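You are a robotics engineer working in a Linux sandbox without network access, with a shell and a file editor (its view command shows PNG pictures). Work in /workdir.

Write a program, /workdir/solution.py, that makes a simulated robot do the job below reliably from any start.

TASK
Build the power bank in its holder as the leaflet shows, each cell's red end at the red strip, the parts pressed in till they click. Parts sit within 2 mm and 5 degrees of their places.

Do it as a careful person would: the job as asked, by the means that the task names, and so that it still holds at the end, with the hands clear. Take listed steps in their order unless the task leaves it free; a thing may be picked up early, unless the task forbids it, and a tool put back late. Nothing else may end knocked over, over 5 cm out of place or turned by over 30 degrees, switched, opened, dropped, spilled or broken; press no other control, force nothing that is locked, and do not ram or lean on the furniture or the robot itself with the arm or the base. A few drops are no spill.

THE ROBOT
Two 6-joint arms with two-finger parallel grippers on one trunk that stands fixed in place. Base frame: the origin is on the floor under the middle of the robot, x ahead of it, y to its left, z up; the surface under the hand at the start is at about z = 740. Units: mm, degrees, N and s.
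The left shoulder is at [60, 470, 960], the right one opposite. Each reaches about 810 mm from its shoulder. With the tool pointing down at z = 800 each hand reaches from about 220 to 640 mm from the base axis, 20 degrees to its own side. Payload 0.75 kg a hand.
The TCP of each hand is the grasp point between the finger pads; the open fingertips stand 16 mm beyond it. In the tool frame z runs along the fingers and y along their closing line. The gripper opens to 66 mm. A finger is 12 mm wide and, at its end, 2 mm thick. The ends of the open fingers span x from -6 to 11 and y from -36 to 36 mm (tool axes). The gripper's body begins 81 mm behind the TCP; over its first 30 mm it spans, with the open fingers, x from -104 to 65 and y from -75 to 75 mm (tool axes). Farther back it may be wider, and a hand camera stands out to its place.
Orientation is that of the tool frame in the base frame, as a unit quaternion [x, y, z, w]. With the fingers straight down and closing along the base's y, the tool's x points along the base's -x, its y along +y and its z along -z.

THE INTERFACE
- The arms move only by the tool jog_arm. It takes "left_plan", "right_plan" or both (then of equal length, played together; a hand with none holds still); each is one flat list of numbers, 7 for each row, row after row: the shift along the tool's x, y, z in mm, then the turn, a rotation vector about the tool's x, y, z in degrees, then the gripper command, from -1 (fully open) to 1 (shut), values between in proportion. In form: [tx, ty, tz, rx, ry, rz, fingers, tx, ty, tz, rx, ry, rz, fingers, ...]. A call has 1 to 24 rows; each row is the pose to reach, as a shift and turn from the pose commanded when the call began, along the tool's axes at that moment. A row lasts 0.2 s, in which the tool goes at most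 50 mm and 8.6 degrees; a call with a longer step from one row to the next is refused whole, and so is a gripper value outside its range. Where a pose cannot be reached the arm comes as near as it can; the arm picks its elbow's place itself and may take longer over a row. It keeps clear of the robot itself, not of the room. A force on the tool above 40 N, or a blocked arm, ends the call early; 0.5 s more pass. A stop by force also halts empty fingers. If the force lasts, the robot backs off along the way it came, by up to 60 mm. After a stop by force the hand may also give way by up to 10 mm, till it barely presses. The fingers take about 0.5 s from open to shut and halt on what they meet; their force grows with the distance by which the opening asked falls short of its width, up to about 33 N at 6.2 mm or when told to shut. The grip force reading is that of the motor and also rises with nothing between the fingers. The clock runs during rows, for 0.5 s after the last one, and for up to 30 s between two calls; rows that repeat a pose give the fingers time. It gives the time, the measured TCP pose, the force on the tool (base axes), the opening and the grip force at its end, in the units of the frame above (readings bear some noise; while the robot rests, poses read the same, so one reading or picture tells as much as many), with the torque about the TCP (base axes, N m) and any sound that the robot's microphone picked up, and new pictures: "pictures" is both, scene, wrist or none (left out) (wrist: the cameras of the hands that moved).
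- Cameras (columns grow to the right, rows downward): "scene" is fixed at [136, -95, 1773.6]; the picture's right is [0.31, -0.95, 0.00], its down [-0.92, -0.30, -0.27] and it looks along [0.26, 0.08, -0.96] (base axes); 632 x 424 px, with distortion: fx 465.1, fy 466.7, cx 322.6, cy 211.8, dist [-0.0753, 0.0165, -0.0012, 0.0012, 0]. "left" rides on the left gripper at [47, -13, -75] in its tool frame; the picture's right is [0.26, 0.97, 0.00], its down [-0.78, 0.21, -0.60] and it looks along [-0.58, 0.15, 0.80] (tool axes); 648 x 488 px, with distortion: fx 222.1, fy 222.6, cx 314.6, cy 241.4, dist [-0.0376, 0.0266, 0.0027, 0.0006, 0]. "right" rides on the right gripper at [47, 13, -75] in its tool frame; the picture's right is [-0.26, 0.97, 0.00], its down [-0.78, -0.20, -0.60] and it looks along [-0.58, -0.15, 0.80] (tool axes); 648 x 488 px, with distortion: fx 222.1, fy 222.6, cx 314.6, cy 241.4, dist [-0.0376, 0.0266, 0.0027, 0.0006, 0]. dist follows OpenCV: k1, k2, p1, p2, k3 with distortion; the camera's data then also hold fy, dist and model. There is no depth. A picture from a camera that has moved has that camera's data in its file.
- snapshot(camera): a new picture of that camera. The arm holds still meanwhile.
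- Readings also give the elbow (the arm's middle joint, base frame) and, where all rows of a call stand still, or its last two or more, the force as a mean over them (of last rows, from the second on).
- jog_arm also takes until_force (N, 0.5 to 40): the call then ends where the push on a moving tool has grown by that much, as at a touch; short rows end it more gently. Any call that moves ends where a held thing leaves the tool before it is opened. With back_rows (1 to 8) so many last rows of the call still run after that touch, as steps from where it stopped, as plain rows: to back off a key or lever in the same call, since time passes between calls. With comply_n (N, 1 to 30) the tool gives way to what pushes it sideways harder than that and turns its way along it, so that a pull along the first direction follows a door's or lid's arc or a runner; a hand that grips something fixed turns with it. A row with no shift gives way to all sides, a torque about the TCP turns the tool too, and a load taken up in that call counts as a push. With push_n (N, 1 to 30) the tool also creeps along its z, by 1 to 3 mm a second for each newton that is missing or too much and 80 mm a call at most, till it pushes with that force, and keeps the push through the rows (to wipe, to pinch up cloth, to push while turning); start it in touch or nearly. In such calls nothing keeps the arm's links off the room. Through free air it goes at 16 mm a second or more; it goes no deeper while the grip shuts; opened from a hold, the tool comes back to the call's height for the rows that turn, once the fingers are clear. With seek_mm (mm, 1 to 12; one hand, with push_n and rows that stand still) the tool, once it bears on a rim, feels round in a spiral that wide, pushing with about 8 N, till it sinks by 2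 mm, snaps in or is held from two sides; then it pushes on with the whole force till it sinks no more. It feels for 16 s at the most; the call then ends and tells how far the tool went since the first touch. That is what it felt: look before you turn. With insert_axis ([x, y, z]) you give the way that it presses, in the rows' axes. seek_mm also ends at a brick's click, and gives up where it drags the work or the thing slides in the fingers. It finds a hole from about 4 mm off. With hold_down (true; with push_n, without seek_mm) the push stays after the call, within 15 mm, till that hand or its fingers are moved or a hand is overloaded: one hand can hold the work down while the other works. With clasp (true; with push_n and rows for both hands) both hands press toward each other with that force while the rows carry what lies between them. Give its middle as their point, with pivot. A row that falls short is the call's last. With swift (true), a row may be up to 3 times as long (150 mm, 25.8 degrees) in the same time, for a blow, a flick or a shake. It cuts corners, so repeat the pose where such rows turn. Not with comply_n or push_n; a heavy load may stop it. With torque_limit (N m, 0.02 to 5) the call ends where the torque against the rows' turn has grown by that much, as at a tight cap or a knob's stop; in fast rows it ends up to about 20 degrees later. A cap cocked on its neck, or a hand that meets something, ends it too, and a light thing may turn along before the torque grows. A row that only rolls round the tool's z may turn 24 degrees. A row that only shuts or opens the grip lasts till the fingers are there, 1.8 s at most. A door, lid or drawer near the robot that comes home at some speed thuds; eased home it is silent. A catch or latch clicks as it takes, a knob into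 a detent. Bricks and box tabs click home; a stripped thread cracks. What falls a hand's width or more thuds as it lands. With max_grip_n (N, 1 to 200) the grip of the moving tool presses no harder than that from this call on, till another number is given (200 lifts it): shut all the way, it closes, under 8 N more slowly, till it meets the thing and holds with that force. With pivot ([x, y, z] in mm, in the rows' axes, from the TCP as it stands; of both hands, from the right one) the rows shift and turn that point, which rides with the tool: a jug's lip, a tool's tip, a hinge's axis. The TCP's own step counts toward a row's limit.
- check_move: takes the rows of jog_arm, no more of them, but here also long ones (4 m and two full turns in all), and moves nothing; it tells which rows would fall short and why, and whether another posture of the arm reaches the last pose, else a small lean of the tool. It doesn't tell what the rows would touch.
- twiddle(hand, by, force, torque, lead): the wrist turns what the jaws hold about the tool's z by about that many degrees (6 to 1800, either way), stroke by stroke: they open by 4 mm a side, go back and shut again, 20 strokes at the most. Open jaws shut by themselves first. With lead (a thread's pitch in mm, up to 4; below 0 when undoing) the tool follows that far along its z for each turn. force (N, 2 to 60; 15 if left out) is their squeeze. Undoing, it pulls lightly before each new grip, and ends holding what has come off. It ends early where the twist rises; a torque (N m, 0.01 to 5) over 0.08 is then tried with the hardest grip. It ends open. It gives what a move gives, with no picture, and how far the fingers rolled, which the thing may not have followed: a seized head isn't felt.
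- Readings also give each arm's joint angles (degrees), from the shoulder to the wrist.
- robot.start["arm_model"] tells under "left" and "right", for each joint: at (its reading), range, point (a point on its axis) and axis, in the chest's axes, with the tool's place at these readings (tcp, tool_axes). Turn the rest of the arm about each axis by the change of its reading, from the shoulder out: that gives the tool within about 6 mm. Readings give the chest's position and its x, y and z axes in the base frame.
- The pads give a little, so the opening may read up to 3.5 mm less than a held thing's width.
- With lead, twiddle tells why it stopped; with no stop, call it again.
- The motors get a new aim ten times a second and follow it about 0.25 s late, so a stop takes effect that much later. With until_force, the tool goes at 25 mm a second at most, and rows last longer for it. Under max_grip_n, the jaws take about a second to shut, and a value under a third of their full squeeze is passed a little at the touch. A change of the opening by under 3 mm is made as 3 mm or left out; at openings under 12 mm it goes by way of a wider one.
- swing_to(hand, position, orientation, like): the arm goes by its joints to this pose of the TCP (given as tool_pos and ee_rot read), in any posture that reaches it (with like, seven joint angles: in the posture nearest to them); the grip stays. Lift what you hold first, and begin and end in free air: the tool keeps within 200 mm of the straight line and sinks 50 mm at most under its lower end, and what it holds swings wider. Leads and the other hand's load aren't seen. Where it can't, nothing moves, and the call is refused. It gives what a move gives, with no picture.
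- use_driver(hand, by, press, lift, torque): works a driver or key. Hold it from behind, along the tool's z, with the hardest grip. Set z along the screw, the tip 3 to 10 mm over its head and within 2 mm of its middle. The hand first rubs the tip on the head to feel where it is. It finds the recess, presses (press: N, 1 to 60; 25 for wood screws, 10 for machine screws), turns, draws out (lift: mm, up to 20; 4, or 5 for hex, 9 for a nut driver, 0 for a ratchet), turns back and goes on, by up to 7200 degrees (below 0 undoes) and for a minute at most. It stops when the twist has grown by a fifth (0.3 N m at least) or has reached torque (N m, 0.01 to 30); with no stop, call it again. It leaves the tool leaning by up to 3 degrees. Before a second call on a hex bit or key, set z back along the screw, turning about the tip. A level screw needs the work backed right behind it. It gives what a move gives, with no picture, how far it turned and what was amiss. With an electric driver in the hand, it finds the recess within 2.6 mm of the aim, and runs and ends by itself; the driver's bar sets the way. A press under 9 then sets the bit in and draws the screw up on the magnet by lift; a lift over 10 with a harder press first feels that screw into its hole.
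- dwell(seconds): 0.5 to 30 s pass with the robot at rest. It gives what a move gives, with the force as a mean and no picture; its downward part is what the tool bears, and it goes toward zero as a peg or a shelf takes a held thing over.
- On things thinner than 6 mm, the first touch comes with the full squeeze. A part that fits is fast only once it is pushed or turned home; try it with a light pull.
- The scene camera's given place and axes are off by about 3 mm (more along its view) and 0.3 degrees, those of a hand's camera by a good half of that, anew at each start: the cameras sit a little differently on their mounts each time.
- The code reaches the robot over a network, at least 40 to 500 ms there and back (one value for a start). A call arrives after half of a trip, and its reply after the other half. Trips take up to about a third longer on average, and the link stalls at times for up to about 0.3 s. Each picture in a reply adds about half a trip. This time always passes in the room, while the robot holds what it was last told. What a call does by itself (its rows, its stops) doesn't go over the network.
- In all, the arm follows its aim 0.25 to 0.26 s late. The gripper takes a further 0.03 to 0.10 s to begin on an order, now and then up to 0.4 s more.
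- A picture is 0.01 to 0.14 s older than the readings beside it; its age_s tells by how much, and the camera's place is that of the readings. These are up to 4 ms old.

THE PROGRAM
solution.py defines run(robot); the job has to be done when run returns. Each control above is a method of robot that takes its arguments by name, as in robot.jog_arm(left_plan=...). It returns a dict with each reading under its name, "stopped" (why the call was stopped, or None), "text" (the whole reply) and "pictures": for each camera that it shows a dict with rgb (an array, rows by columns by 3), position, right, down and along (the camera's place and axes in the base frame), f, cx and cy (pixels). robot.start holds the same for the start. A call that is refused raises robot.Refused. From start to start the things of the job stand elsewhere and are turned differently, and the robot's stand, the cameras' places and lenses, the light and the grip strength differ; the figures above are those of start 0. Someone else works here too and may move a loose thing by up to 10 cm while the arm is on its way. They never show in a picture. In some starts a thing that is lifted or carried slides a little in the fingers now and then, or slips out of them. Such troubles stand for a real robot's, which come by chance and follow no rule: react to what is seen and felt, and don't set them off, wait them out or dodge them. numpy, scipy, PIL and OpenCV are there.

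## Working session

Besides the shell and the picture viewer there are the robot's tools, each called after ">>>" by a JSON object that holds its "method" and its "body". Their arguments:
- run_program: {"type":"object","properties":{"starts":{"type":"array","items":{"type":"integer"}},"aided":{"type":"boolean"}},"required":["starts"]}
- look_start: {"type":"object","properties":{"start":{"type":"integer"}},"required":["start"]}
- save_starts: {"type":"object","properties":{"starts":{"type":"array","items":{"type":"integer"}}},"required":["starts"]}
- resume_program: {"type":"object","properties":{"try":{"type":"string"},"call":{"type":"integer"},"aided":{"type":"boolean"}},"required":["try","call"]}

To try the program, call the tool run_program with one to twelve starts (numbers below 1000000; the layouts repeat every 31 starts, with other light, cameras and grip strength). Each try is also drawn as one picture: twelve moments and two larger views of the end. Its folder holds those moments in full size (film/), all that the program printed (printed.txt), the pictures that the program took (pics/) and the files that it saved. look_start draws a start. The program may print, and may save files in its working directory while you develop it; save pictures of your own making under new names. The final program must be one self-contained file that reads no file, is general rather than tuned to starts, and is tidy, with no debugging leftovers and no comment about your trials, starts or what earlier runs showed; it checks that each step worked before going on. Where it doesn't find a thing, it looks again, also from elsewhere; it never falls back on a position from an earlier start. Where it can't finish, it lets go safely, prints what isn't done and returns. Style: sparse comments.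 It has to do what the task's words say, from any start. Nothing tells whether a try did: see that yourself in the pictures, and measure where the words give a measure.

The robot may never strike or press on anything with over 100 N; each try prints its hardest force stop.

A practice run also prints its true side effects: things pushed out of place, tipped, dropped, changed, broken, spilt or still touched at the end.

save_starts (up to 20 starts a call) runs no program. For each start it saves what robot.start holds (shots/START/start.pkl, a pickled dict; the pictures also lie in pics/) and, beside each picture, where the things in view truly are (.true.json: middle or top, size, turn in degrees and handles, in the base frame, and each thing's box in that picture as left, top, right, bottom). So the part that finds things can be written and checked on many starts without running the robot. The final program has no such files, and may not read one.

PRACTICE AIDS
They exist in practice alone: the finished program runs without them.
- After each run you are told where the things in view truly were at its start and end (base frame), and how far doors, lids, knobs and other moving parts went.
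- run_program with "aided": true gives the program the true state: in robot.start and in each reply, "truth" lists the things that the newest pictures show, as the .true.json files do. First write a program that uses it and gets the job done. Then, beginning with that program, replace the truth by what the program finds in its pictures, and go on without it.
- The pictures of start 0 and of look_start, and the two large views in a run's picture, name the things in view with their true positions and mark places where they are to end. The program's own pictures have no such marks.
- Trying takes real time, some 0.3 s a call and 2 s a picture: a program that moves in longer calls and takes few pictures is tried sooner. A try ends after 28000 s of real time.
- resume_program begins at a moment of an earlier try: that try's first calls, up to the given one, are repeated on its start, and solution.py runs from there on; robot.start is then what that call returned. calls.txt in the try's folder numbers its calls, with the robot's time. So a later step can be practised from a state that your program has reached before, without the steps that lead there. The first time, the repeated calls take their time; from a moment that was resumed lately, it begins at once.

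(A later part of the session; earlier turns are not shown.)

```bash
cd /workdir; cat src/d_arm.py src/e_parts.py
```

```text
# ---------------------------------------------------------------- the arms

UPPER, KINK, FORE, HAND = 305.85, 11.227, 300.0, 199.8
MOUNTS = {'left': pose((47.08, -12.48, -75.46), turn((-31.173, -23.963, 72.406))),
          'right': pose((46.97, 12.46, -76.13), turn((-25.712, -33.354, 100.766)))}
LOWEST, HIGHEST = np.array([-120, -60, 24, -110, 10, -168]), np.array([120, 67.5, 160, 110, 118, 168])
STIFFNESS = np.array([0.75, 4.6, 3.96, 1.36, 0.65, 0.18])  # N m for each degree
PLAY = np.array([0.28, 0.78, 0.5, 0.18, 0.22, 0.35])  # degrees by which friction holds each joint back
ERROR_SIZES = np.r_[1, 1.5, 1.5, 3, 3, 3, 1e-3, 0.15, 0.3, 0.5, 0.7, 1e-3, 1, 1, 1.5, 0.3, 0.3, 0.3]
TIP = np.array([2.75, 0, 16])
OPEN = 66.0


class Setback(Exception):
    """A step did not work and has to be tried anew."""


class GiveUp(Exception):
    """The job cannot go on."""


def spin(axis, degrees):
    c, s = np.cos(np.radians(degrees)), np.sin(np.radians(degrees))
    i, j = (axis + 1) % 3, (axis + 2) % 3
    R = np.zeros(np.shape(degrees) + (3, 3))
    R[..., axis, axis], R[..., i, i], R[..., j, j], R[..., j, i], R[..., i, j] = 1, c, c, s, -s
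    return R


def linkage(shoulder, q):
    """A point on each joint's axis, the axes and the tool's pose, for one or many rows of joint angles."""
    q = np.moveaxis(np.asarray(q, float), -1, 0)
    waist = spin(2, q[0])
    elbow = shoulder + UPPER * (waist @ spin(1, q[1] + KINK))[..., 2]
    fore = waist @ spin(1, q[1] + q[2]) @ spin(2, q[3])
    wrist = elbow + FORE * fore[..., 2]
    T = np.zeros(q.shape[1:] + (4, 4))
    T[..., :3, :3] = fore @ spin(1, q[4]) @ spin(2, q[5])
    T[..., :3, 3], T[..., 3, 3] = wrist + HAND * T[..., :3, 2], 1
    points = np.stack(np.broadcast_arrays(shoulder, shoulder, elbow, wrist, wrist, wrist), -2)
    axes = np.stack([waist[..., 2], waist[..., 1], waist[..., 1], fore[..., 2], fore[..., 1], T[..., :3, 2]], -2)
    return points, axes, T


def angles(shoulder, T):
    """The joint angles for one or many poses of the tool; beyond its reach the arm is straight."""
    w = T[..., :3, 3] - HAND * T[..., :3, 2] - shoulder
    d = norm(w)
    waist, slope = np.degrees(np.arctan2(w[..., 1], w[..., 0])), np.degrees(np.arccos(w[..., 2] / d))
    upper = slope - np.degrees(np.arccos(np.clip((UPPER ** 2 + d * d - FORE ** 2) / (2 * UPPER * d), -1, 1)))
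    fore = slope + np.degrees(np.arccos(np.clip((FORE ** 2 + d * d - UPPER ** 2) / (2 * FORE * d), -1, 1)))
    M = np.swapaxes(spin(2, waist) @ spin(1, fore), -1, -2) @ T[..., :3, :3]
    wrist = np.degrees([np.arctan2(M[..., 1, 2], M[..., 0, 2]), np.arccos(np.clip(M[..., 2, 2], -1, 1)),
                        np.arctan2(M[..., 2, 1], -M[..., 2, 0])])
    return np.stack([waist, upper - KINK, fore - upper + KINK, *wrist], -1)


def weight_torques(points, axes, T):
    elbow, wrist = points[..., 2, :], points[..., 3, :]
    masses = ((0.8, (points[..., 0, :] + elbow) / 2, 1), (0.75, (elbow + wrist) / 2, 2), (1.0, T[..., :3, :] @ (15, 0, -120, 1), 5))
    return sum((np.cross(at[..., None, :] - points, -0.0098 * kg * Z) * axes).sum(-1) * (np.arange(6) <= last)
               for kg, at, last in masses)


class Arm:
    """One arm: where it truly is, and how far its aim must lead for its soft, sticky joints to follow."""

    def __init__(self, robot, side):
        self.robot, self.side = robot, side
        self.sign = 1 if side == 'left' else -1
        self.shoulder = np.array([60, 470 * self.sign, 960.0])
        self.mount, self.error = MOUNTS[side], np.zeros(len(ERROR_SIZES))
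        self.local = np.eye(4)  # what a close look adds to the calibration, good till the arm travels on
        self.play = np.c_[np.zeros(6), PLAY]
        self.play_doubt = np.tile(np.diag([0.3, 0.12]) ** 2, (6, 1, 1))
        self.clicked, self.ways = False, np.zeros(6)
        self.read(robot.start)
        self.aim, self.grip, self.gain = self.q - self.sag(self.q), OPEN, np.ones(3)
        self.held = self.hold = self.width = None

    def read(self, reply):
        self.reply, self.opening = reply, reply[self.side + '_opening']
        self.clicked |= any(sound in str(reply.get('heard')) for sound in ('snap', 'click'))
        q = np.delete(np.array(reply[self.side + '_joint angles'], float), 2) * (-self.sign, 1, 1, -self.sign, 1, -self.sign)
        points, axes, T = linkage(self.shoulder, q)
        R = Rotation.from_quat(reply[self.side + '_ee_rot']).as_matrix()
        J = np.r_[np.radians(np.cross(axes, T[:3, 3] - points).T), 1.5 * axes.T, 1.5 * np.eye(6)]
        miss = np.r_[reply[self.side + '_tool_pos'] - T[:3, 3], 1.5 * turn_of(R @ T[:3, :3].T), np.zeros(6)]
        self.q = q + np.linalg.lstsq(J, miss, rcond=None)[0]

    def tool_at(self, q, error=None):
        e = self.error if error is None else error
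        bent = q + e[:6] + e[6:12] * weight_torques(*linkage(self.shoulder, q))
        return self.local @ linkage(self.shoulder, bent)[2] @ pose(e[12:15])

    def camera_at(self, q, error=None):
        e = self.error if error is None else error
        return self.tool_at(q, e) @ turned(self.mount, e[15:], TIP)

    def joints_for(self, T):
        q = angles(self.shoulder, inv(self.local) @ T @ pose(-self.error[12:15])) - self.error[:6]
        return q - self.error[6:12] * weight_torques(*linkage(self.shoulder, q))

    @property
    def tool(self):
        return self.tool_at(self.q)

    @property
    def tip(self):
        return apply(self.tool, TIP)

    def sag(self, q):
        return self.play[:, 0] + (0, -0.05, 0.5, 0, 0.05, 0) + (0, 0.145, 0, 0, 0.5, 0) * weight_torques(*linkage(self.shoulder, q))

    def give(self, q, force, at=TIP):
        """How far the joints' aims must lead for a point of the tool to push with a force."""
        points, axes, T = linkage(self.shoulder, q)
        return (np.cross(apply(T, at)[..., None, :] - points, np.asarray(force)[..., None, :] / 1000) * axes).sum(-1) / STIFFNESS

    def leads(self, path):
        """The aims that take the joints along a path, and the way each joint goes last."""
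        path = np.vstack([self.q, path])
        ways = np.clip(np.diff(path, axis=0) / 0.02, -1, 1)
        ways = np.vstack([ways[0], ways])
        return path - self.sag(path) + ways * self.play[:, 1], ways[-1]

    def learn(self, before):
        """Takes in how far each joint fell short of its aim in a free move."""
        travel, ways = np.abs(self.q - before), self.ways
        drift = 0.03 + 0.008 * min(travel[:5].sum(), 25)
        miss = self.q - self.aim - self.sag(self.q) + ways * self.play[:, 1]
        noise = 0.09 + np.array([0, 0.03, 0.07, 0, 0.04, 0]) / np.tan(np.radians(np.clip(self.q[2] - KINK, 10, 90))) ** 2
        for j in range(6):
            P = self.play_doubt[j] = self.play_doubt[j] + np.diag([drift, drift / 10]) ** 2
            h = np.array([1, -ways[j]])
            if abs(ways[j]) == 1 and travel[j] > 0.1:
                gain = P @ h / (h @ P @ h + noise[j] ** 2)
                self.play[j] += gain * np.clip(miss[j], -1, 1)
                self.play_doubt[j] = P - np.outer(gain, h @ P)
        self.play[:, 1] = np.clip(self.play[:, 1], 0.03, 1.3)

    def line(self, T, step=10, start=None):
        """Joint angles along the straight way of the tool to a pose, slower toward the end."""
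        start = self.tool if start is None else start
        far, angle = gap(start, T)
        u = np.linspace(0, 1, int(max(far / step, angle / 5)) + 3)[1:]
        return self.joints_for(np.array([blend(start, T, v) for v in 1 - (1 - u) ** 1.5]))

    def swing(self, aim):
        """Sets the aim outright, which rows cannot do."""
        T = linkage(self.shoulder, aim)[2]
        like = np.insert(aim * (-self.sign, 1, 1, -self.sign, 1, -self.sign), 2, 0)
        try:
            reply = self.robot.swing_to(hand=self.side, position=T[:3, 3].tolist(), like=like.tolist(),
                                        orientation=Rotation.from_matrix(T[:3, :3]).as_quat().tolist())
        except self.robot.Refused:
            return send({self: aim})
        self.read(reply)
        self.aim = self.q if reply['stopped'] else aim
        return reply


def hand(T, opening, fitted=False):
    """The two fingers and the gripper's body."""
    return [Body(shape, T @ pose(Y * side * np.clip(opening, 0, OPEN) / 2), fitted) for shape, side in zip(FINGERS, SIDES)] + \
           [Body(PALM, T, False)]


def send(aims, pictures='none', **options):
    """Plays rows of joint aims for one arm or both, cut up so that the robot accepts them."""
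    arms = list(aims)
    rows = np.stack([np.vstack([arm.aim, aims[arm]]) for arm in arms], 1)
    poses = [linkage(arm.shoulder, rows[:, k])[2] for k, arm in enumerate(arms)]
    steps = np.max([[max(np.divide(gap(A, B), (44, 7.8))) for A, B in zip(P, P[1:])] for P in poses], 0)
    steps = np.maximum(steps, np.abs(np.diff(rows, axis=0)).max((1, 2)) / 12)
    rows = np.vstack([np.linspace(a, b, int(n) + 2)[1:] for a, b, n in zip(rows, rows[1:], steps)])
    for start in range(0, len(rows), 24):
        now, plans = rows[start:start + 24], {}
        for k, arm in enumerate(arms):
            relative = inv(linkage(arm.shoulder, arm.aim)[2]) @ linkage(arm.shoulder, now[:, k])[2]
            fingers = np.full(len(now), 1 - 2 * np.clip(arm.grip / OPEN, 0, 1))
            plans[arm.side + '_plan'] = np.c_[relative[:, :3, 3], turn_of(relative), fingers].ravel().tolist()
        reply = arms[0].robot.jog_arm(**plans, pictures=pictures if start + 24 >= len(rows) else 'none', **options)
        cut = reply['stopped'] or next((key for key in reply if 'out of reach' in key), None)
        for k, arm in enumerate(arms):
            arm.read(reply)
            arm.aim = arm.q if cut else now[-1, k]
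        if cut:
            raise Setback(cut)
    return reply


def move(paths, pictures='none', free=True, wait=1):
    """Takes arms along their joint paths."""
    before, aims = {arm: arm.q for arm in paths}, {}
    rows = max(len(np.reshape(path, (-1, 6))) for path in paths.values()) + 1 + wait
    for arm, path in paths.items():
        lead, arm.ways = arm.leads(np.reshape(path, (-1, 6)))
        aims[arm] = np.vstack([lead] + [lead[-1]] * (rows - len(lead)))
    reply = send(aims, pictures)
    for arm in paths if free else []:
        arm.learn(before[arm])
    return reply


# ---------------------------------------------------------------- the parts: their places and the ways to hold them

def grasps(close, width, tips, tilts, rise=5, cost=0.0):
    """Tool poses in a part's frame that pinch along an axis, tilted about it, with their widths and costs."""
    found = []
    for tip, tilt, flip in itertools.product(np.reshape(tips, (-1, 3)), tilts, SIDES):
        z = turn(close * tilt) @ -Z
        R = np.c_[np.cross(close * flip, z), close * flip, z]
        found.append((pose(tip + Z * rise * abs(np.sin(np.radians(tilt))) - R @ TIP, R), width, cost + abs(tip[0]) / 60))
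    return found


def small_grasps(close, width, height):
    tilts = [0, 12, 24, 36, 42, 48, 54, 66, 78, 90]
    return [g for sign in SIDES for tilt in tilts[sign < 0:]
            for g in grasps(close, width, Z * height + turn(close * sign * tilt) @ Z * 1.2 * (tilt > 20), [sign * tilt], 0)]


TILTS = np.arange(-48, 49, 8)
UPRIGHT, ON_FACE, ON_SIDE, UPSIDE_DOWN = (pose(rotation=turn(v)) for v in (0 * X, 90 * X, 90 * Y, 180 * X))
HALF_TURN = [UPRIGHT, flat(0, 0, 0, 180)]


class Kind:
    """A sort of thing: how it looks and may lie, the turns that leave it the same, and the ways to hold it."""

    def __init__(self, name, colour, lies=(UPRIGHT,), symmetries=(UPRIGHT,), grips=(), rests=0, drop=1, entry=1.7, count=1, turn=180):
        self.name, self.shape, self.entry, self.count, self.turn = name, SHAPES[name], entry, count, turn
        self.step = np.clip(np.sort(self.shape.high - self.shape.low)[1] / 4, 3, 14)
        self.marks, self.sketch = Marks(self.shape, colour, 140, 1.5 + self.step / 3), Marks(self.shape, colour, 30, 1.5 + self.step)
        self.lies, self.symmetries, self.rests, self.drop = np.array(lies), np.array(symmetries), lies[:rests], drop
        self.grips, self.widths, self.costs = (np.array([g[k] for g in grips]) for k in range(3))
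        self.axis = {'cell': X, 'button': Z}.get(name)

    def likes(self, T, other):
        """The pose that looks the same as T and is turned least from another."""
        options = T @ self.symmetries
        if self.axis is not None:
            options = [S @ pose(rotation=turn(self.axis * twist_about(inv(S) @ other, self.axis))) for S in options]
        return min(options, key=lambda S: gap(S, other)[1])


def twist_about(T, axis):
    q = Rotation.from_matrix(T[:3, :3]).as_quat()
    return wrap(2 * np.degrees(np.arctan2(q[:3] @ axis, q[3])))


def plate(name, colour, thickness, places):
    return Kind(name, colour, (UPRIGHT, ON_FACE), HALF_TURN, grasps(Y, thickness, [(x, 0, 10.5) for x in places], TILTS), drop=3, entry=9, turn=90)


KINDS = {kind.name: kind for kind in (
    Kind('holder', AMBER, turn=30), Kind('long tray', PALE, turn=45), Kind('short tray', PALE, turn=60), Kind('lid', STEEL),
    Kind('charger', GREEN, grips=grasps(X, 34.1, (0, -7.5, 5), TILTS), rests=1),
    Kind('cell', MINT, symmetries=[pose(rotation=turn(X * a)) for a in (0, -10, 10, -20, 20, -30, 30)],
         grips=grasps(Y, 18, [(x, 0, -3) for x in (-12, 0, 12)], TILTS, 4), rests=1, drop=10, entry=16, count=6),
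    plate('red strip', RED, 2, (-56, -30, -15, 0, 15, 30, 56)), plate('white strip', WHITE, 2, (-56, -30, -15, 0, 15, 30, 56)),
    plate('guard', BLUE, 3, (-23, -12, 0, 12, 23)),
    Kind('torch', YELLOW, (UPRIGHT, ON_SIDE, ON_FACE, UPSIDE_DOWN), HALF_TURN, small_grasps(X, 10, 7) + small_grasps(Y, 12, 7), 3),
    Kind('button', ORANGE, (UPRIGHT, ON_FACE),
         [flat(0, 0, 0, yaw) @ end for yaw in range(0, 360, 15) for end in (UPRIGHT, shifted(UPSIDE_DOWN, 17 * Z))], small_grasps(X, 9, 8.5), 2),
    Kind('gauge', WHITE, (UPRIGHT, ON_FACE, ON_SIDE, UPSIDE_DOWN), HALF_TURN, small_grasps(X, 26, 8) + small_grasps(Y, 11, 8), 2))}
LEVELS = {SHAPES['long tray']: [6], SHAPES['short tray']: [6, 15], SHAPES['lid']: [13], SHAPES['shell']: [FLOOR, 26]}
BOARD = flat(0, POCKET, FLOOR + 0.5, 0)
STEPS = [('charger', BOARD)] + [(name, BOARD @ flat(*SOCKETS[name][:2], 2.5, 0)) for name in ('torch', 'gauge', 'button')] + \
        [('guard', flat(0, SLOT, FLOOR, 0)), ('red strip', flat(34.1, 20.7, FLOOR, 90)), ('white strip', flat(-34.1, 20.7, FLOOR, 90))] + \
        [('cell', flat(0, y, FLOOR + 9, 0)) for y in BAYS[::-1]] + [('lid', flat(0, 0, 25.4, 0))]


class Part(Body):
    def __init__(self, name, T):
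        super().__init__(SHAPES[name], T)
        self.name, self.kind, self.seated, self.score = name, KINDS[name], False, 0

    @property
    def foot(self):
        return apply(self.T, self.shape.points)[:, 2].min()


def resting(shape, T, level):
    """The pose raised or lowered till the shape stands on a level."""
    return shifted(T, Z * (level - apply(T, shape.points)[:, 2].min()))


# ---------------------------------------------------------------- finding things in pictures

def borne(points, supports, level):
    """Which of the points have something right under them at a level, and room above."""
    def distances(z):
        p = np.c_[points, np.full(len(points), z)]
        return np.min([np.full(len(p), z - TABLE)] + [b.shape.distances(apply(inv(b.T), p)) for b in supports], 0)
    return (distances(level) < 3) & (distances(level + 3) > -2)


def candidates(kind, lies, views, supports, region, limit):
    """Rough poses at which a thing's colours agree with the views, the best first."""
    shape, marks, step, poses = kind.shape, kind.marks, kind.step, []
    yaws = np.linspace(-180, 180, int(np.clip(6 * shape.radius / step, 12, 60)), endpoint=False)
    turns = np.array([flat(0, 0, 0, yaw) for yaw in yaws if abs(yaw) <= kind.turn])
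    pixels = [np.argwhere(v.likeness(marks.colours[0])[::2, ::2] > 0.5)[:, ::-1] * 2 for v in views]
    levels = {TABLE} | {round(b.T[2, 3] + h) for b in supports for h in LEVELS.get(b.shape, [])}
    for lie, level in itertools.product(lies, levels):
        T = resting(shape, lie, level + 20 * (kind.name == 'lid'))
        middle = apply(T, shape.middle)
        seeds = np.vstack([np.zeros((0, 3))] + [v.on_level(p, middle[2]) for v, p in zip(views, pixels) if len(p)])
        seeds = np.rint(seeds[region(seeds), :2] / step).astype(int)
        votes = np.zeros((512, 512), np.float32)
        np.add.at(votes, tuple(seeds.T + 200), 1)
        votes = cv2.blur(votes, (9, 9) if kind.name == 'holder' else (3, 3))
        seeds = np.argwhere(votes > 0.15)
        seeds = (seeds[np.argsort(-votes[tuple(seeds.T)])] - 200) * step
        seeds = seeds[borne(seeds, supports, level)][:1500]
        found = np.tile(turns @ shifted(T, -middle * (1, 1, 0)), (len(seeds), 1, 1, 1))
        found[..., :2, 3] += seeds[:, None]
        poses.append(found.reshape(-1, 4, 4))
    poses, rng = np.concatenate(poses), np.random.default_rng(0)
    for body, u in itertools.product(supports, (-0.7, 0, 0.7)):
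        spine = apply(inv(body.T), apply(poses, shape.middle + X * u * shape.high[0]))
        near = np.flatnonzero(((spine > body.shape.low - 5) & (spine < body.shape.high + 5)).all(1))
        poses = np.delete(poses, near[body.shape.distances(spine[near]) < min(shape.high - shape.middle) - 5], 0)
    for pattern in (kind.sketch, marks):
        poses = poses[np.argsort(-pattern.agreement(poses, views)[0])[:1500]]
    poses = distinct(kind, poses, 3 * limit + 6)
    for size in (0.7, 0.5, 0.35, 0.2) if len(poses) else ():
        steps = rng.normal(size=(50, 4)) * size * (step, step, 2.5, yaws[1] - yaws[0]) * (np.arange(50) > 0)[:, None]
        slides = rng.normal(size=50) * size * shape.high[0] / 7 * (np.arange(50) % 2)
        tried = np.array([[shifted(turned(T, Z * s[3], apply(T, shape.middle)), s[:3] + T[:3, 0] * (1, 1, 0) * slide)
                           for s, slide in zip(steps, slides)] for T in poses])
        score = marks.agreement(tried.reshape(-1, 4, 4), views)[0].reshape(len(poses), -1)
        poses = tried[np.arange(len(poses)), score.argmax(1)][np.argsort(-score.max(1))]
    return distinct(kind, poses, limit)


def distinct(kind, poses, limit):
    """The first of the poses that differ from one another."""
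    kept = []
    while len(poses) and len(kept) < limit:
        kept.append(poses[0])
        near = norm(apply(poses, kind.shape.middle) - apply(poses[0], kind.shape.middle)) < max(6, kind.shape.radius / 3)
        same = (poses[0] @ kind.symmetries)[:, None, :3, :3]
        alike = (poses[:, :3, :3] * same).sum((2, 3)).max(0) > 1 + 2 * np.cos(np.radians(30))
        poses = poses[~(near & alike)]
    return np.array(kept)


def refine(part, views, others, size=3.0, reaches=(10, 5, 3)):
    """Fits a lying thing in several views, as the last of them sees it, and gives it a score."""
    lean = 2 * size if part.shape.radius < 40 or 'strip' in part.name else size / 4
    axes = np.diag([lean, lean, min(3 * size, 60 * size / part.shape.radius)])
    if part.kind.axis is not None:
        along = part.T[:3, :3] @ part.kind.axis
        axes = axes - np.outer(axes @ along, along)
    for body in others:
        body.fitted = False
    part.fitted = True
    seeing = [v for v in views if part.kind.marks.agreement(part.T[None], [v])[1][0] > 0.15]
    starts = [v.T for v in seeing]
    Fit([(v, [part] + others) for v in seeing],
        [freedom([part], part.middle, size, axes)] + [freedom([v], v.T[:3, 3], 0.002 * norm(v.T[:3, 3] - part.middle), 0.1) for v in seeing], reaches, 250)
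    part.score = part.kind.marks.agreement(part.T[None], views)[0][0] + share(part) / 2
    if seeing:
        part.T = starts[-1] @ inv(seeing[-1].T) @ part.T
    for view, T in zip(seeing, starts):
        view.T = T


def search(name, views, others, region, wanted=1, lies=None, hints=()):
    """The likeliest places of a kind of thing, fitted and scored, the best first."""
    kind = KINDS[name]
    for view in views:
        view.cover(others)
    found = [Part(name, T) for T in [*hints, *candidates(kind, kind.lies if lies is None else lies, views, others, region, wanted + 2)]]
    for k, part in enumerate(found):
        refine(part, views, others)
        part.score += 0.3 * (k < len(hints))
    return sorted((p for p in found if p.score > 0.5 and share(p) > 0.25), key=lambda p: -p.score)
```

```bash
cd /workdir; cat src/f_bench.py src/g_plan.py
```

```text
# ---------------------------------------------------------------- the bench: what is where, and moving about

PARK = np.array([0, -10, 115, 0, 65, 0.0])
DOWN = np.diag([-1.0, 1, -1])
BEHIND = Shape([Solid([(x + 0.4 * z, y, z) for x in (215, 400) for y in (-600, 900) for z in (0, 300)], PALE, True)], 400)
STANCES = np.array([turn(Z * swing) @ turn(-Y * tilt) @ DOWN @ turn(Z * roll)
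                    for swing in (0, -30, 30, -60, 60) for tilt in range(0, 55, 9) for roll in range(0, 360, 15)])
BESIDE = Shape([box(-300, 215, 530, 900, 0, 90, PALE, True)], 400)


def strain(q):
    """How awkward a posture is; endless where the joints do not allow it."""
    cost = (np.maximum(58 - q[..., 2], 0) / 12) ** 2 + (np.maximum(28 - q[..., 4], 0) / 8) ** 2 + \
        (np.maximum(q[..., 1] - 62, 0) / 4) ** 2 + (np.maximum(np.abs(q[..., 5]) - 158, 0) / 8) ** 2 + (q[..., 3] / 70) ** 2
    return np.where(((q > LOWEST) & (q < HIGHEST)).all(-1), cost, np.inf)


def pointed(arm, tip, tilt, roll=0.0, swing=0.0):
    """The tool with its tips at a point, leaning away from the shoulder."""
    R = turn(Z * (heading(np.asarray(tip) - arm.shoulder) + swing)) @ turn(-Y * tilt) @ DOWN @ turn(Z * (roll + swing))
    return pose(tip - R @ TIP, R)


def lowest(bodies):
    return min(apply(b.T, b.shape.points)[:, 2].min() for b in bodies)


class Bench:
    def __init__(self, robot):
        self.robot, self.arms = robot, [Arm(robot, 'left'), Arm(robot, 'right')]
        self.holder, self.shell = (Body(SHAPES[name], flat(520, 0, TABLE, 0)) for name in ('holder', 'shell'))
        self.parts, self.sightings = [], []

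    def other(self, arm):
        return self.arms[arm is self.arms[0]]

    def named(self, name):
        return next((p for p in self.parts if p.name == name), None)

    def things(self, but=None):
        return [self.holder, self.shell] + [p for p in self.parts if p is not but and all(p is not arm.held for arm in self.arms)]

    def landmarks(self, part=None):
        """The things to steer by at the holder, first the one that takes a part."""
        marks = [self.shell, self.holder] + [p for p in self.parts if p.seated]
        return sorted(marks, key=lambda b: not (part and part.name in SOCKETS and b.shape is SHAPES['charger']))

    def obstacles(self, but=None):
        return self.things(but) + [Body(BEHIND, self.holder.T), Body(BESIDE, self.holder.T)]

    def loaded(self, arm, T):
        return hand(T, max(arm.opening, arm.grip)) + ([Body(arm.held.shape, T @ arm.hold)] if arm.held else [])

    def way(self, arm, q):
        """A joint path to q that arches over what is in between."""
        around = self.obstacles() + self.loaded(self.other(arm), self.other(arm).tool)

        def room(posture):
            bodies = self.loaded(arm, arm.tool_at(posture))
            return min(clearance(bodies, around, 20), lowest(bodies) - TABLE - 14)
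        ends = room(arm.q) - 2, room(q) - 2
        far, angle = gap(arm.tool, arm.tool_at(q))
        u = np.linspace(0, 1, int(max(far / 30, angle / 6, np.abs(q - arm.q).max() / 6)) + 4)[1:]
        u = (u + u * u * (3 - 2 * u)) / 2
        need = np.minimum(18, np.minimum(ends[0] + 2 * far * u, ends[1] + 2 * far * (1 - u)))
        best = None
        for lift, fold in ((0, 0), (3, 0), (6, 0), (10, 4), (15, 10), (22, 20), (32, 30)):
            path = arm.q + np.outer(u, q - arm.q) + np.outer(np.sin(np.pi * u).clip(0) ** 0.7, (0, -lift - fold / 2, fold, 0, 0, 0))
            worst = min(room(p) - n for p, n in zip(path, need))
            if best is None or worst > best[0]:
                best = worst, path
            if worst >= 0:
                break
        return best[1]

    def travel(self, arm, goal, pictures='none'):
        q = arm.joints_for(goal) if np.ndim(goal) == 2 else goal
        if not np.isfinite(strain(q)):
            raise Setback('a pose is out of reach')
        if norm(arm.tool_at(q)[:3, 3] - arm.tool[:3, 3]) > 90:
            arm.local = np.eye(4)
        return move({arm: self.way(arm, q)}, pictures, wait=2)

    def park(self, arm):
        q = np.r_[PARK[:5], np.clip(arm.q[5], -150, 150)]
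        if np.abs(q - arm.q).max() > 5:
            self.travel(arm, q)

    def viewpoint(self, arm, target, distance, direction):
        """The cost and the posture at which the camera sees a point clear of the fingers, looking about along a direction."""
        R = np.tile(turn(Z * heading(target - arm.shoulder)) @ STANCES, (3, 1, 1))
        rays, farther = R @ arm.mount[:3, :3] @ unit(np.array([0, -0.4, 1])), np.repeat([0, 20, 45], len(STANCES))
        T = np.tile(np.eye(4), (len(R), 1, 1))
        T[:, :3, :3], T[:, :3, 3] = R, target - rays * (distance + farther)[:, None] - R @ arm.mount[:3, 3]
        q, around = arm.joints_for(T), self.obstacles()
        cost = strain(q) + (norm(rays - unit(direction)) / 0.25) ** 2 + np.abs(q - arm.q).max(1) / 100 + farther / 20
        outline = np.vstack([apply(b.T, b.shape.points) for b in hand(np.eye(4), arm.grip)])
        cost[(T[:, 2, :3] @ outline.T).min(1) + T[:, 2, 3] < TABLE + 22] = np.inf
        for k in np.argsort(cost)[:200]:
            if np.isfinite(cost[k]) and clearance(hand(T[k], arm.grip), around, 11) > 10:
                return cost[k], q[k]
        return np.inf, None

    def view(self, arm):
        if arm.side not in arm.reply.get('pictures', {}):
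            arm.reply = dict(arm.reply, pictures=self.robot.snapshot(camera=arm.side)['pictures'])
        view = View(arm.reply['pictures'][arm.side], arm.camera_at(arm.q), arm.gain, hand(arm.tool, arm.opening)[:2])
        arm.gain = view.gain
        return view

    def look(self, target, distance, direction=-Z, arms=None):
        """A view of a point, taken by the arm that does it best."""
        options = [(*self.viewpoint(arm, np.array(target, float), distance, direction), arm) for arm in arms or self.arms]
        _, q, arm = min(options, key=lambda option: option[0] + 2 * (option[2].q[1] < 0))
        if q is None:
            raise Setback('no posture gives a view')
        self.park(self.other(arm))
        self.travel(arm, q, 'wrist')
        return self.view(arm)

    def scene(self, fitted):
        """All things, with only the given ones fitted."""
        for arm in self.arms:
            if arm.held:
                arm.held.T = arm.tool @ arm.hold
        bodies = [self.holder, self.shell] + self.parts
        for body in bodies:
            body.fitted = body in fitted
        return bodies

    # ------------------------------------------------------------ calibration

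    def find_mount(self, arm):
        """Finds the camera's place on the hand from the outlines of the fingers."""
        views = []
        for arm.grip in (24, 45, OPEN):
            send({arm: [arm.aim] * 3}, 'wrist')
            views.append(View(arm.reply['pictures'][arm.side], arm.mount, fingers=hand(np.eye(4), arm.opening, True)[:2]))
        Fit([(view, []) for view in views], [freedom(views, arm.mount[:3, 3], 2, 0.2)], (12, 5, 3))
        arm.mount = views[0].T

    def find_holder(self):
        for arm, y in itertools.product(self.arms, (0, 120, -120)):
            view = self.look((490, y, TABLE), 290, arms=[arm])
            view.cover([])
            kind = KINDS['holder']
            for T in candidates(kind, kind.lies, [view], [], lambda p: norm(p[:, :2] - (500, 0)) < 300, 3):
                self.holder.T = self.shell.T = flat(*T[:2, 3], TABLE, heading(T[:3, 0]))
                if self.sight(arm, True):
                    return self.calibrate()
        raise GiveUp('the holder was not found')

    def sight(self, arm, rough=False):
        """Fits the holder in the arm's picture, to learn from it where the arm truly is."""
        view, self.shell.T = self.view(arm), self.holder.T
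        size, reaches = ((12, 4), (40, 16, 6, 3)) if rough else ((2.5, 0.8), (12, 5, 3))
        fit = Fit([(view, self.scene([self.holder, self.shell]))],
                  [freedom([view] + view.fingers, arm.tip, *size), freedom([self.shell], self.shell.middle, (0.4, 0.4, 0), (0, 0, 0.2))], reaches)
        if share(self.holder) < 0.45 or self.holder.support + self.shell.support < 300:
            return False
        doubt = fit.doubt(view, self.holder.middle) + np.diag([0.3] * 3 + [0.15] * 3) ** 2
        self.sightings.append((arm, arm.q, inv(view.T) @ self.holder.T, np.linalg.inv(np.linalg.cholesky(doubt))))
        return True

    def calibrate(self):
        """Adjusts the arms' errors and the holder's place to all sightings of the holder."""
        count, start = len(ERROR_SIZES), self.holder.T
        groups = [[np.array(column) for column in zip(*(s[1:] for s in self.sightings if s[0] is arm))] for arm in self.arms]

        def holder_at(x):
            return start @ flat(30 * x[-3], 30 * x[-2], 0, 5 * x[-1])

        def misses(x):
            found = [x]
            for k, (arm, group) in enumerate(zip(self.arms, groups)):
                if group:
                    q, relative, weight = group
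                    E = arm.camera_at(q, x[k * count:(k + 1) * count] * ERROR_SIZES) @ relative @ inv(holder_at(x))
                    miss = np.c_[apply(E, self.holder.middle) - self.holder.middle, turn_of(E)]
                    found.append((weight @ miss[..., None]).ravel())
            return np.concatenate(found)
        x = np.r_[np.concatenate([arm.error / ERROR_SIZES for arm in self.arms]), 0, 0, 0]
        for _ in range(3):
            r = misses(x)
            J = np.array([(misses(x + 1e-3 * d) - r) / 1e-3 for d in np.eye(len(x))]).T
            w = np.where(np.arange(len(r)) < len(x), 1, (1 + (r / 4) ** 2) ** -0.25)
            x = x - np.linalg.lstsq(J * w[:, None], r * w, rcond=None)[0]
        for k, arm in enumerate(self.arms):
            arm.error = x[k * count:(k + 1) * count] * ERROR_SIZES
        self.holder.T = self.shell.T = holder_at(x)

    def tour(self, arm):
        """Looks at the holder in several postures."""
        self.park(self.other(arm))
        stops = (-150, 0, 130), (-90, 30, 90), (-30, -30, 110), (30, 25, 90), (90, -30, 80), (150, 10, 100)
        for roll, swing, height in stops[::1 if arm.q[5] < 0 else -1]:
            tip = self.holder.middle + Z * (height - 15) - unit(self.holder.middle - arm.shoulder) * (1, 1, 0) * (20 + 60 * (abs(roll) < 60))
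            options = np.array([arm.joints_for(pointed(arm, tip, tilt, roll, swing * s)) for tilt in range(10, 55, 5) for s in (1, 0.5, 0)])
            cost = strain(options) + np.arange(len(options)) * 0.1 + np.arange(len(options)) % 3
            if np.isfinite(cost.min()):
                self.travel(arm, options[cost.argmin()], 'wrist')
                if self.sight(arm, sum(s[0] is arm for s in self.sightings) < 3):
                    self.calibrate()

    # ------------------------------------------------------------ keeping track of the loose things

    def region(self, name):
        """Where on the table a kind of thing is looked for; the neighbour's kit and the leaflet lie beyond."""
        x, y = self.holder.T[:2, 3]
        return lambda p: (p[:, 0] > 240) & (p[:, 0] < x + 210) & (p[:, 1] > y - 470) & (p[:, 1] < y + (540 if name == 'cell' else 345))

    def take_stock(self, views):
        """Checks the known things against the views and looks in them for the missing ones."""
        for part in [p for p in self.things()[2:] if not p.seated]:
            others, T = self.things(part), part.T
            for view in views:
                view.cover(others)
            if part.kind.marks.agreement(T[None], views)[1][0] > 0.5:
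                refine(part, views, others, 2)
                if part.score < 0.35:
                    self.parts.remove(part)
        for name, kind in list(KINDS.items())[1:]:
            wanted, tray = kind.count - sum(p.name == name for p in self.parts), self.named('long tray')
            if wanted:
                hints = [tray.T @ flat(72, 0, 6, 90)] if tray and name == 'white strip' else []  # it shows little against its tray
                for part in search(name, views, self.things(), self.region(name), wanted, kind.lies[:2], hints):
                    if wanted and clearance([part], [b for b in self.things() if b.shape not in LEVELS or b.shape.radius < 110], 1) > -5:
                        self.parts.append(part)
                        wanted -= 1

    def examine(self, part):
        """Looks closely at a part, from several sides where its top has to be told; false if it is not there."""
        kind, others, middle = part.kind, self.things(part), part.middle
        view = self.look(middle, 105 + part.shape.radius)
        found = search(part.name, [view], others, lambda p: norm((p - middle)[:, :2]) < 25 + part.shape.radius / 2, hints=[part.T])
        if not found:
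            return False
        part.T = found[0].T
        if part.name in ('torch', 'gauge'):
            ways = [Part(part.name, flat(0, 0, 0, heading(max(part.T[:2, :3].T, key=norm)) + yaw) @ lie) for lie in kind.lies for yaw in range(0, 360, 90)]
            ways = [w for k, w in enumerate(ways) if all(gap(kind.likes(v.T, w.T), w.T)[1] > 5 for v in ways[:k])]
            totals, faced = np.zeros(len(ways)), []
            for _ in range(5):
                level = part.foot
                for way in ways:
                    way.T = resting(way.shape, shifted(way.T, part.middle - way.middle), level)
                    refine(way, [view], others, 1.5, (8, 4, 3))
                totals += [way.score for way in ways]
                order = np.argsort(-totals)
                part.T = ways[order[0]].T
                if faced and totals[order[0]] - totals[order[1]] > 0.25:
                    break
                sides = [ways[k].T[:3, 2] * (1, 1, 0) for k in order] + [X, Y, -X, -Y]
                faced.append(next(unit(s) for s in sides if norm(s) > 0.5 and all(unit(s) @ f < 0.7 for f in faced[-3:])))
                view = self.look(part.middle, 105, -faced[-1] - Z)
                view.cover(others)
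                refine(part, [view], others, 3, (16, 6, 3))
        return True

    def survey(self, slant=(0, 0)):
        views = []
        for arm in self.arms:
            for x, y in ((110, 40), (90, 230), (-120, 260), (-140, 40)):
                views.append(self.look(self.holder.T[:3, 3] + (x, y * arm.sign, 0), 230, np.r_[slant, -1], [arm]))
        self.take_stock(views)


# ---------------------------------------------------------------- planning how a part gets to its place

LEG = 6.0


class Step:
    """One arm with one grip, and the pose of the part at which it is taken or left."""

    def __init__(self, what, arm, grip, width, T, taker=None):
        self.what, self.arm, self.grip, self.width, self.T, self.taker = what, arm, grip, width, T, taker


class Planner:
    """Finds the cheapest chain of grips, with rests on the lid and handovers in the air, from a part to its place."""

    def __init__(self, bench, part, seat):
        self.bench, self.part, kind = bench, part, part.kind
        self.grips, self.widths, own = kind.grips, kind.widths, kind.costs
        self.bearer = next((arm for arm in bench.arms if arm.held is part), None)
        if self.bearer:
            self.grips, self.widths, own = np.r_[self.grips, [inv(self.bearer.hold)]], np.r_[self.widths, self.bearer.width], np.r_[own, 0]
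        lid = bench.named('lid')
        yaws = range(0, 360, 20)
        rests = [resting(part.shape, lid.T @ flat(0, y, 0, yaw) @ rest, lid.T[2, 3] + 13) for y in (-30, 15, 55) for rest in kind.rests
                 for yaw in (yaws[:1] if part.name == 'button' and rest[2, 2] > 0.5 else yaws)
                 if part.name != 'cell' or abs(np.sin(np.radians(yaw))) < 0.7]
        self.poses = np.array([part.T, seat] + rests)[:, None] @ kind.symmetries
        floors = np.array([part.foot, TABLE] + [lid.T[2, 3] + 13] * len(rests))
        self.cost = np.stack([self.effort(arm, self.poses[:, :, None] @ self.grips, floors[:, None, None]) for arm in bench.arms], 2)
        self.cost[1] *= 2
        self.cost += own
        self.checked, self.hop = {}, np.full((2, len(own), len(own)), np.inf)
        if kind.shape.radius > 30:
            self.airs = np.array([flat(x, y, 850, yaw) for x in (370, 430) for y in (-70, 0, 70) for yaw in range(0, 360, 30)])
            self.air = np.array([self.effort(arm, self.airs[:, None] @ self.grips, TABLE) for arm in bench.arms])
            reach = np.array([np.concatenate([apply(b.T, b.shape.points)[:, 0] for b in hand(g, 20)]) for g in self.grips])
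            apart = reach.min(1)[:, None] - reach.max(1)
            hop = (self.air[0][:, :, None] + self.air[1][:, None]).min(0) + np.where(np.maximum(apart, apart.T) > 10, LEG, np.inf)
            self.hop = np.array([hop, hop.T])

    def effort(self, arm, tools, floor):
        """The cost of each pose of the tool, as far as that can be told without looking at the things around it."""
        up = tools[..., 2, :]
        tips = np.min([up[..., :3] @ (x, 0, 16) for x in (-2.2, 7.7)], 0) + up[..., 3] - np.abs(up[..., 1]) * (self.widths / 2 + 6)
        palm = (up[..., :3] @ PALM.points.T).min(-1) + up[..., 3]
        ok = (tips > floor + 0.7) & (palm > TABLE + 16) & (up[..., 2] < -0.5)
        T, cost = tools[ok], np.full(ok.shape, np.inf)
        tilt = np.degrees(np.arccos(-T[:, 2, 2].clip(-1, 1)))
        slant = np.degrees(np.arccos(T[:, 2, :3] @ unit(arm.mount[:3, 3] - TIP)))
        cost[ok] = np.maximum(strain(arm.joints_for(T)), strain(arm.joints_for(shifted(T, Z * 15)))) + \
            (tilt / 36) ** 2 + (slant / 55) ** 2 + (T[:, 2, 1] / 0.25) ** 2 + np.maximum(TABLE + 30 - palm[ok], 0) / 8
        return cost

    def fits(self, k, s, a, g):
        """Checks a grip against the things around a pose and adds the cost of a tight fit; false if that is news."""
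        if (k, s, g) in self.checked:
            return True
        T, around = self.poses[k, s] @ self.grips[g], self.bench.obstacles(self.part)
        if k == 1:
            drop = drop_for(self.bench, self.part, T, self.widths[g])
            extra = np.inf if drop is None else drop / 4
        else:
            bodies = [hand(shifted(T, Z * up), self.widths[g] + 9) for up in (0, 12)]
            room = min(min(clearance(b[:2], around), clearance(b[2:], around, 10) - 4) for b in bodies)
            extra = np.inf if room < 0.5 else (6 - room) ** 2 / 6
        self.checked[k, s, g] = extra
        self.cost[k, s, :, g] += extra
        return extra < 0.3

    def plan(self):
        """The steps to the part's place, or None."""
        while True:
            cost = self.cost.min(1)
            holding = [cost[1]]
            for _ in range(3):
                lying = (cost[2:] + holding[-1]).min((1, 2), initial=np.inf)
                rested = (cost[2:] + lying[:, None, None] + LEG).min(0, initial=np.inf)
                holding.append(np.minimum.reduce([cost[1], rested, (self.hop + holding[-1][::-1, None]).min(2)]))
            steps, uses = [], []

            def use(what, k, a, g):
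                s = self.cost[k, :, a, g].argmin()
                uses.append((k, s, a, g))
                steps.append(Step(what, self.bench.arms[a], self.grips[g], self.widths[g], self.poses[k, s]))

            def take(k, then):
                a, g = np.unravel_index((cost[k] + then).argmin(), then.shape)
                use('pick', k, a, g)
                return a, g
            a, g = (self.bench.arms.index(self.bearer), len(self.grips) - 1) if self.bearer else take(0, holding[-1])
            if not np.isfinite(holding[-1][a, g] + (0 if self.bearer else cost[0, a, g])):
                return None
            for then in holding[-2::-1]:
                rested = cost[2:, a, g] + (cost[2:] + then).min((1, 2), initial=np.inf) + LEG
                passed = self.hop[a, g] + then[1 - a]
                if cost[1, a, g] <= min(rested.min(initial=np.inf), passed.min()):
                    break
                if rested.min(initial=np.inf) < passed.min():
                    use('rest', rested.argmin() + 2, a, g)
                    a, g = take(rested.argmin() + 2, then)
                else:
                    h = passed.argmin()
                    T = self.airs[(self.air[a, :, g] + self.air[1 - a, :, h]).argmin()]
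                    taker = Step('take', self.bench.arms[1 - a], self.grips[h], self.widths[h], T)
                    steps.append(Step('pass', self.bench.arms[a], self.grips[g], self.widths[g], T, taker))
                    a, g = 1 - a, h
            use('seat', 1, a, g)
            if all([self.fits(*u) for u in uses]):
                return steps


def drop_for(bench, part, T, width):
    """How far above its place a part has to be let go for the fingers to have room."""
    around = bench.obstacles(part)
    for drop in np.arange(0, part.kind.drop + 0.1, 1.0):
        bodies = hand(shifted(T, Z * drop), width + 2)
        if clearance(bodies[:2], around, 2) > 0.3 and clearance(bodies[2:], around) > 4:
            return drop
    return None
```

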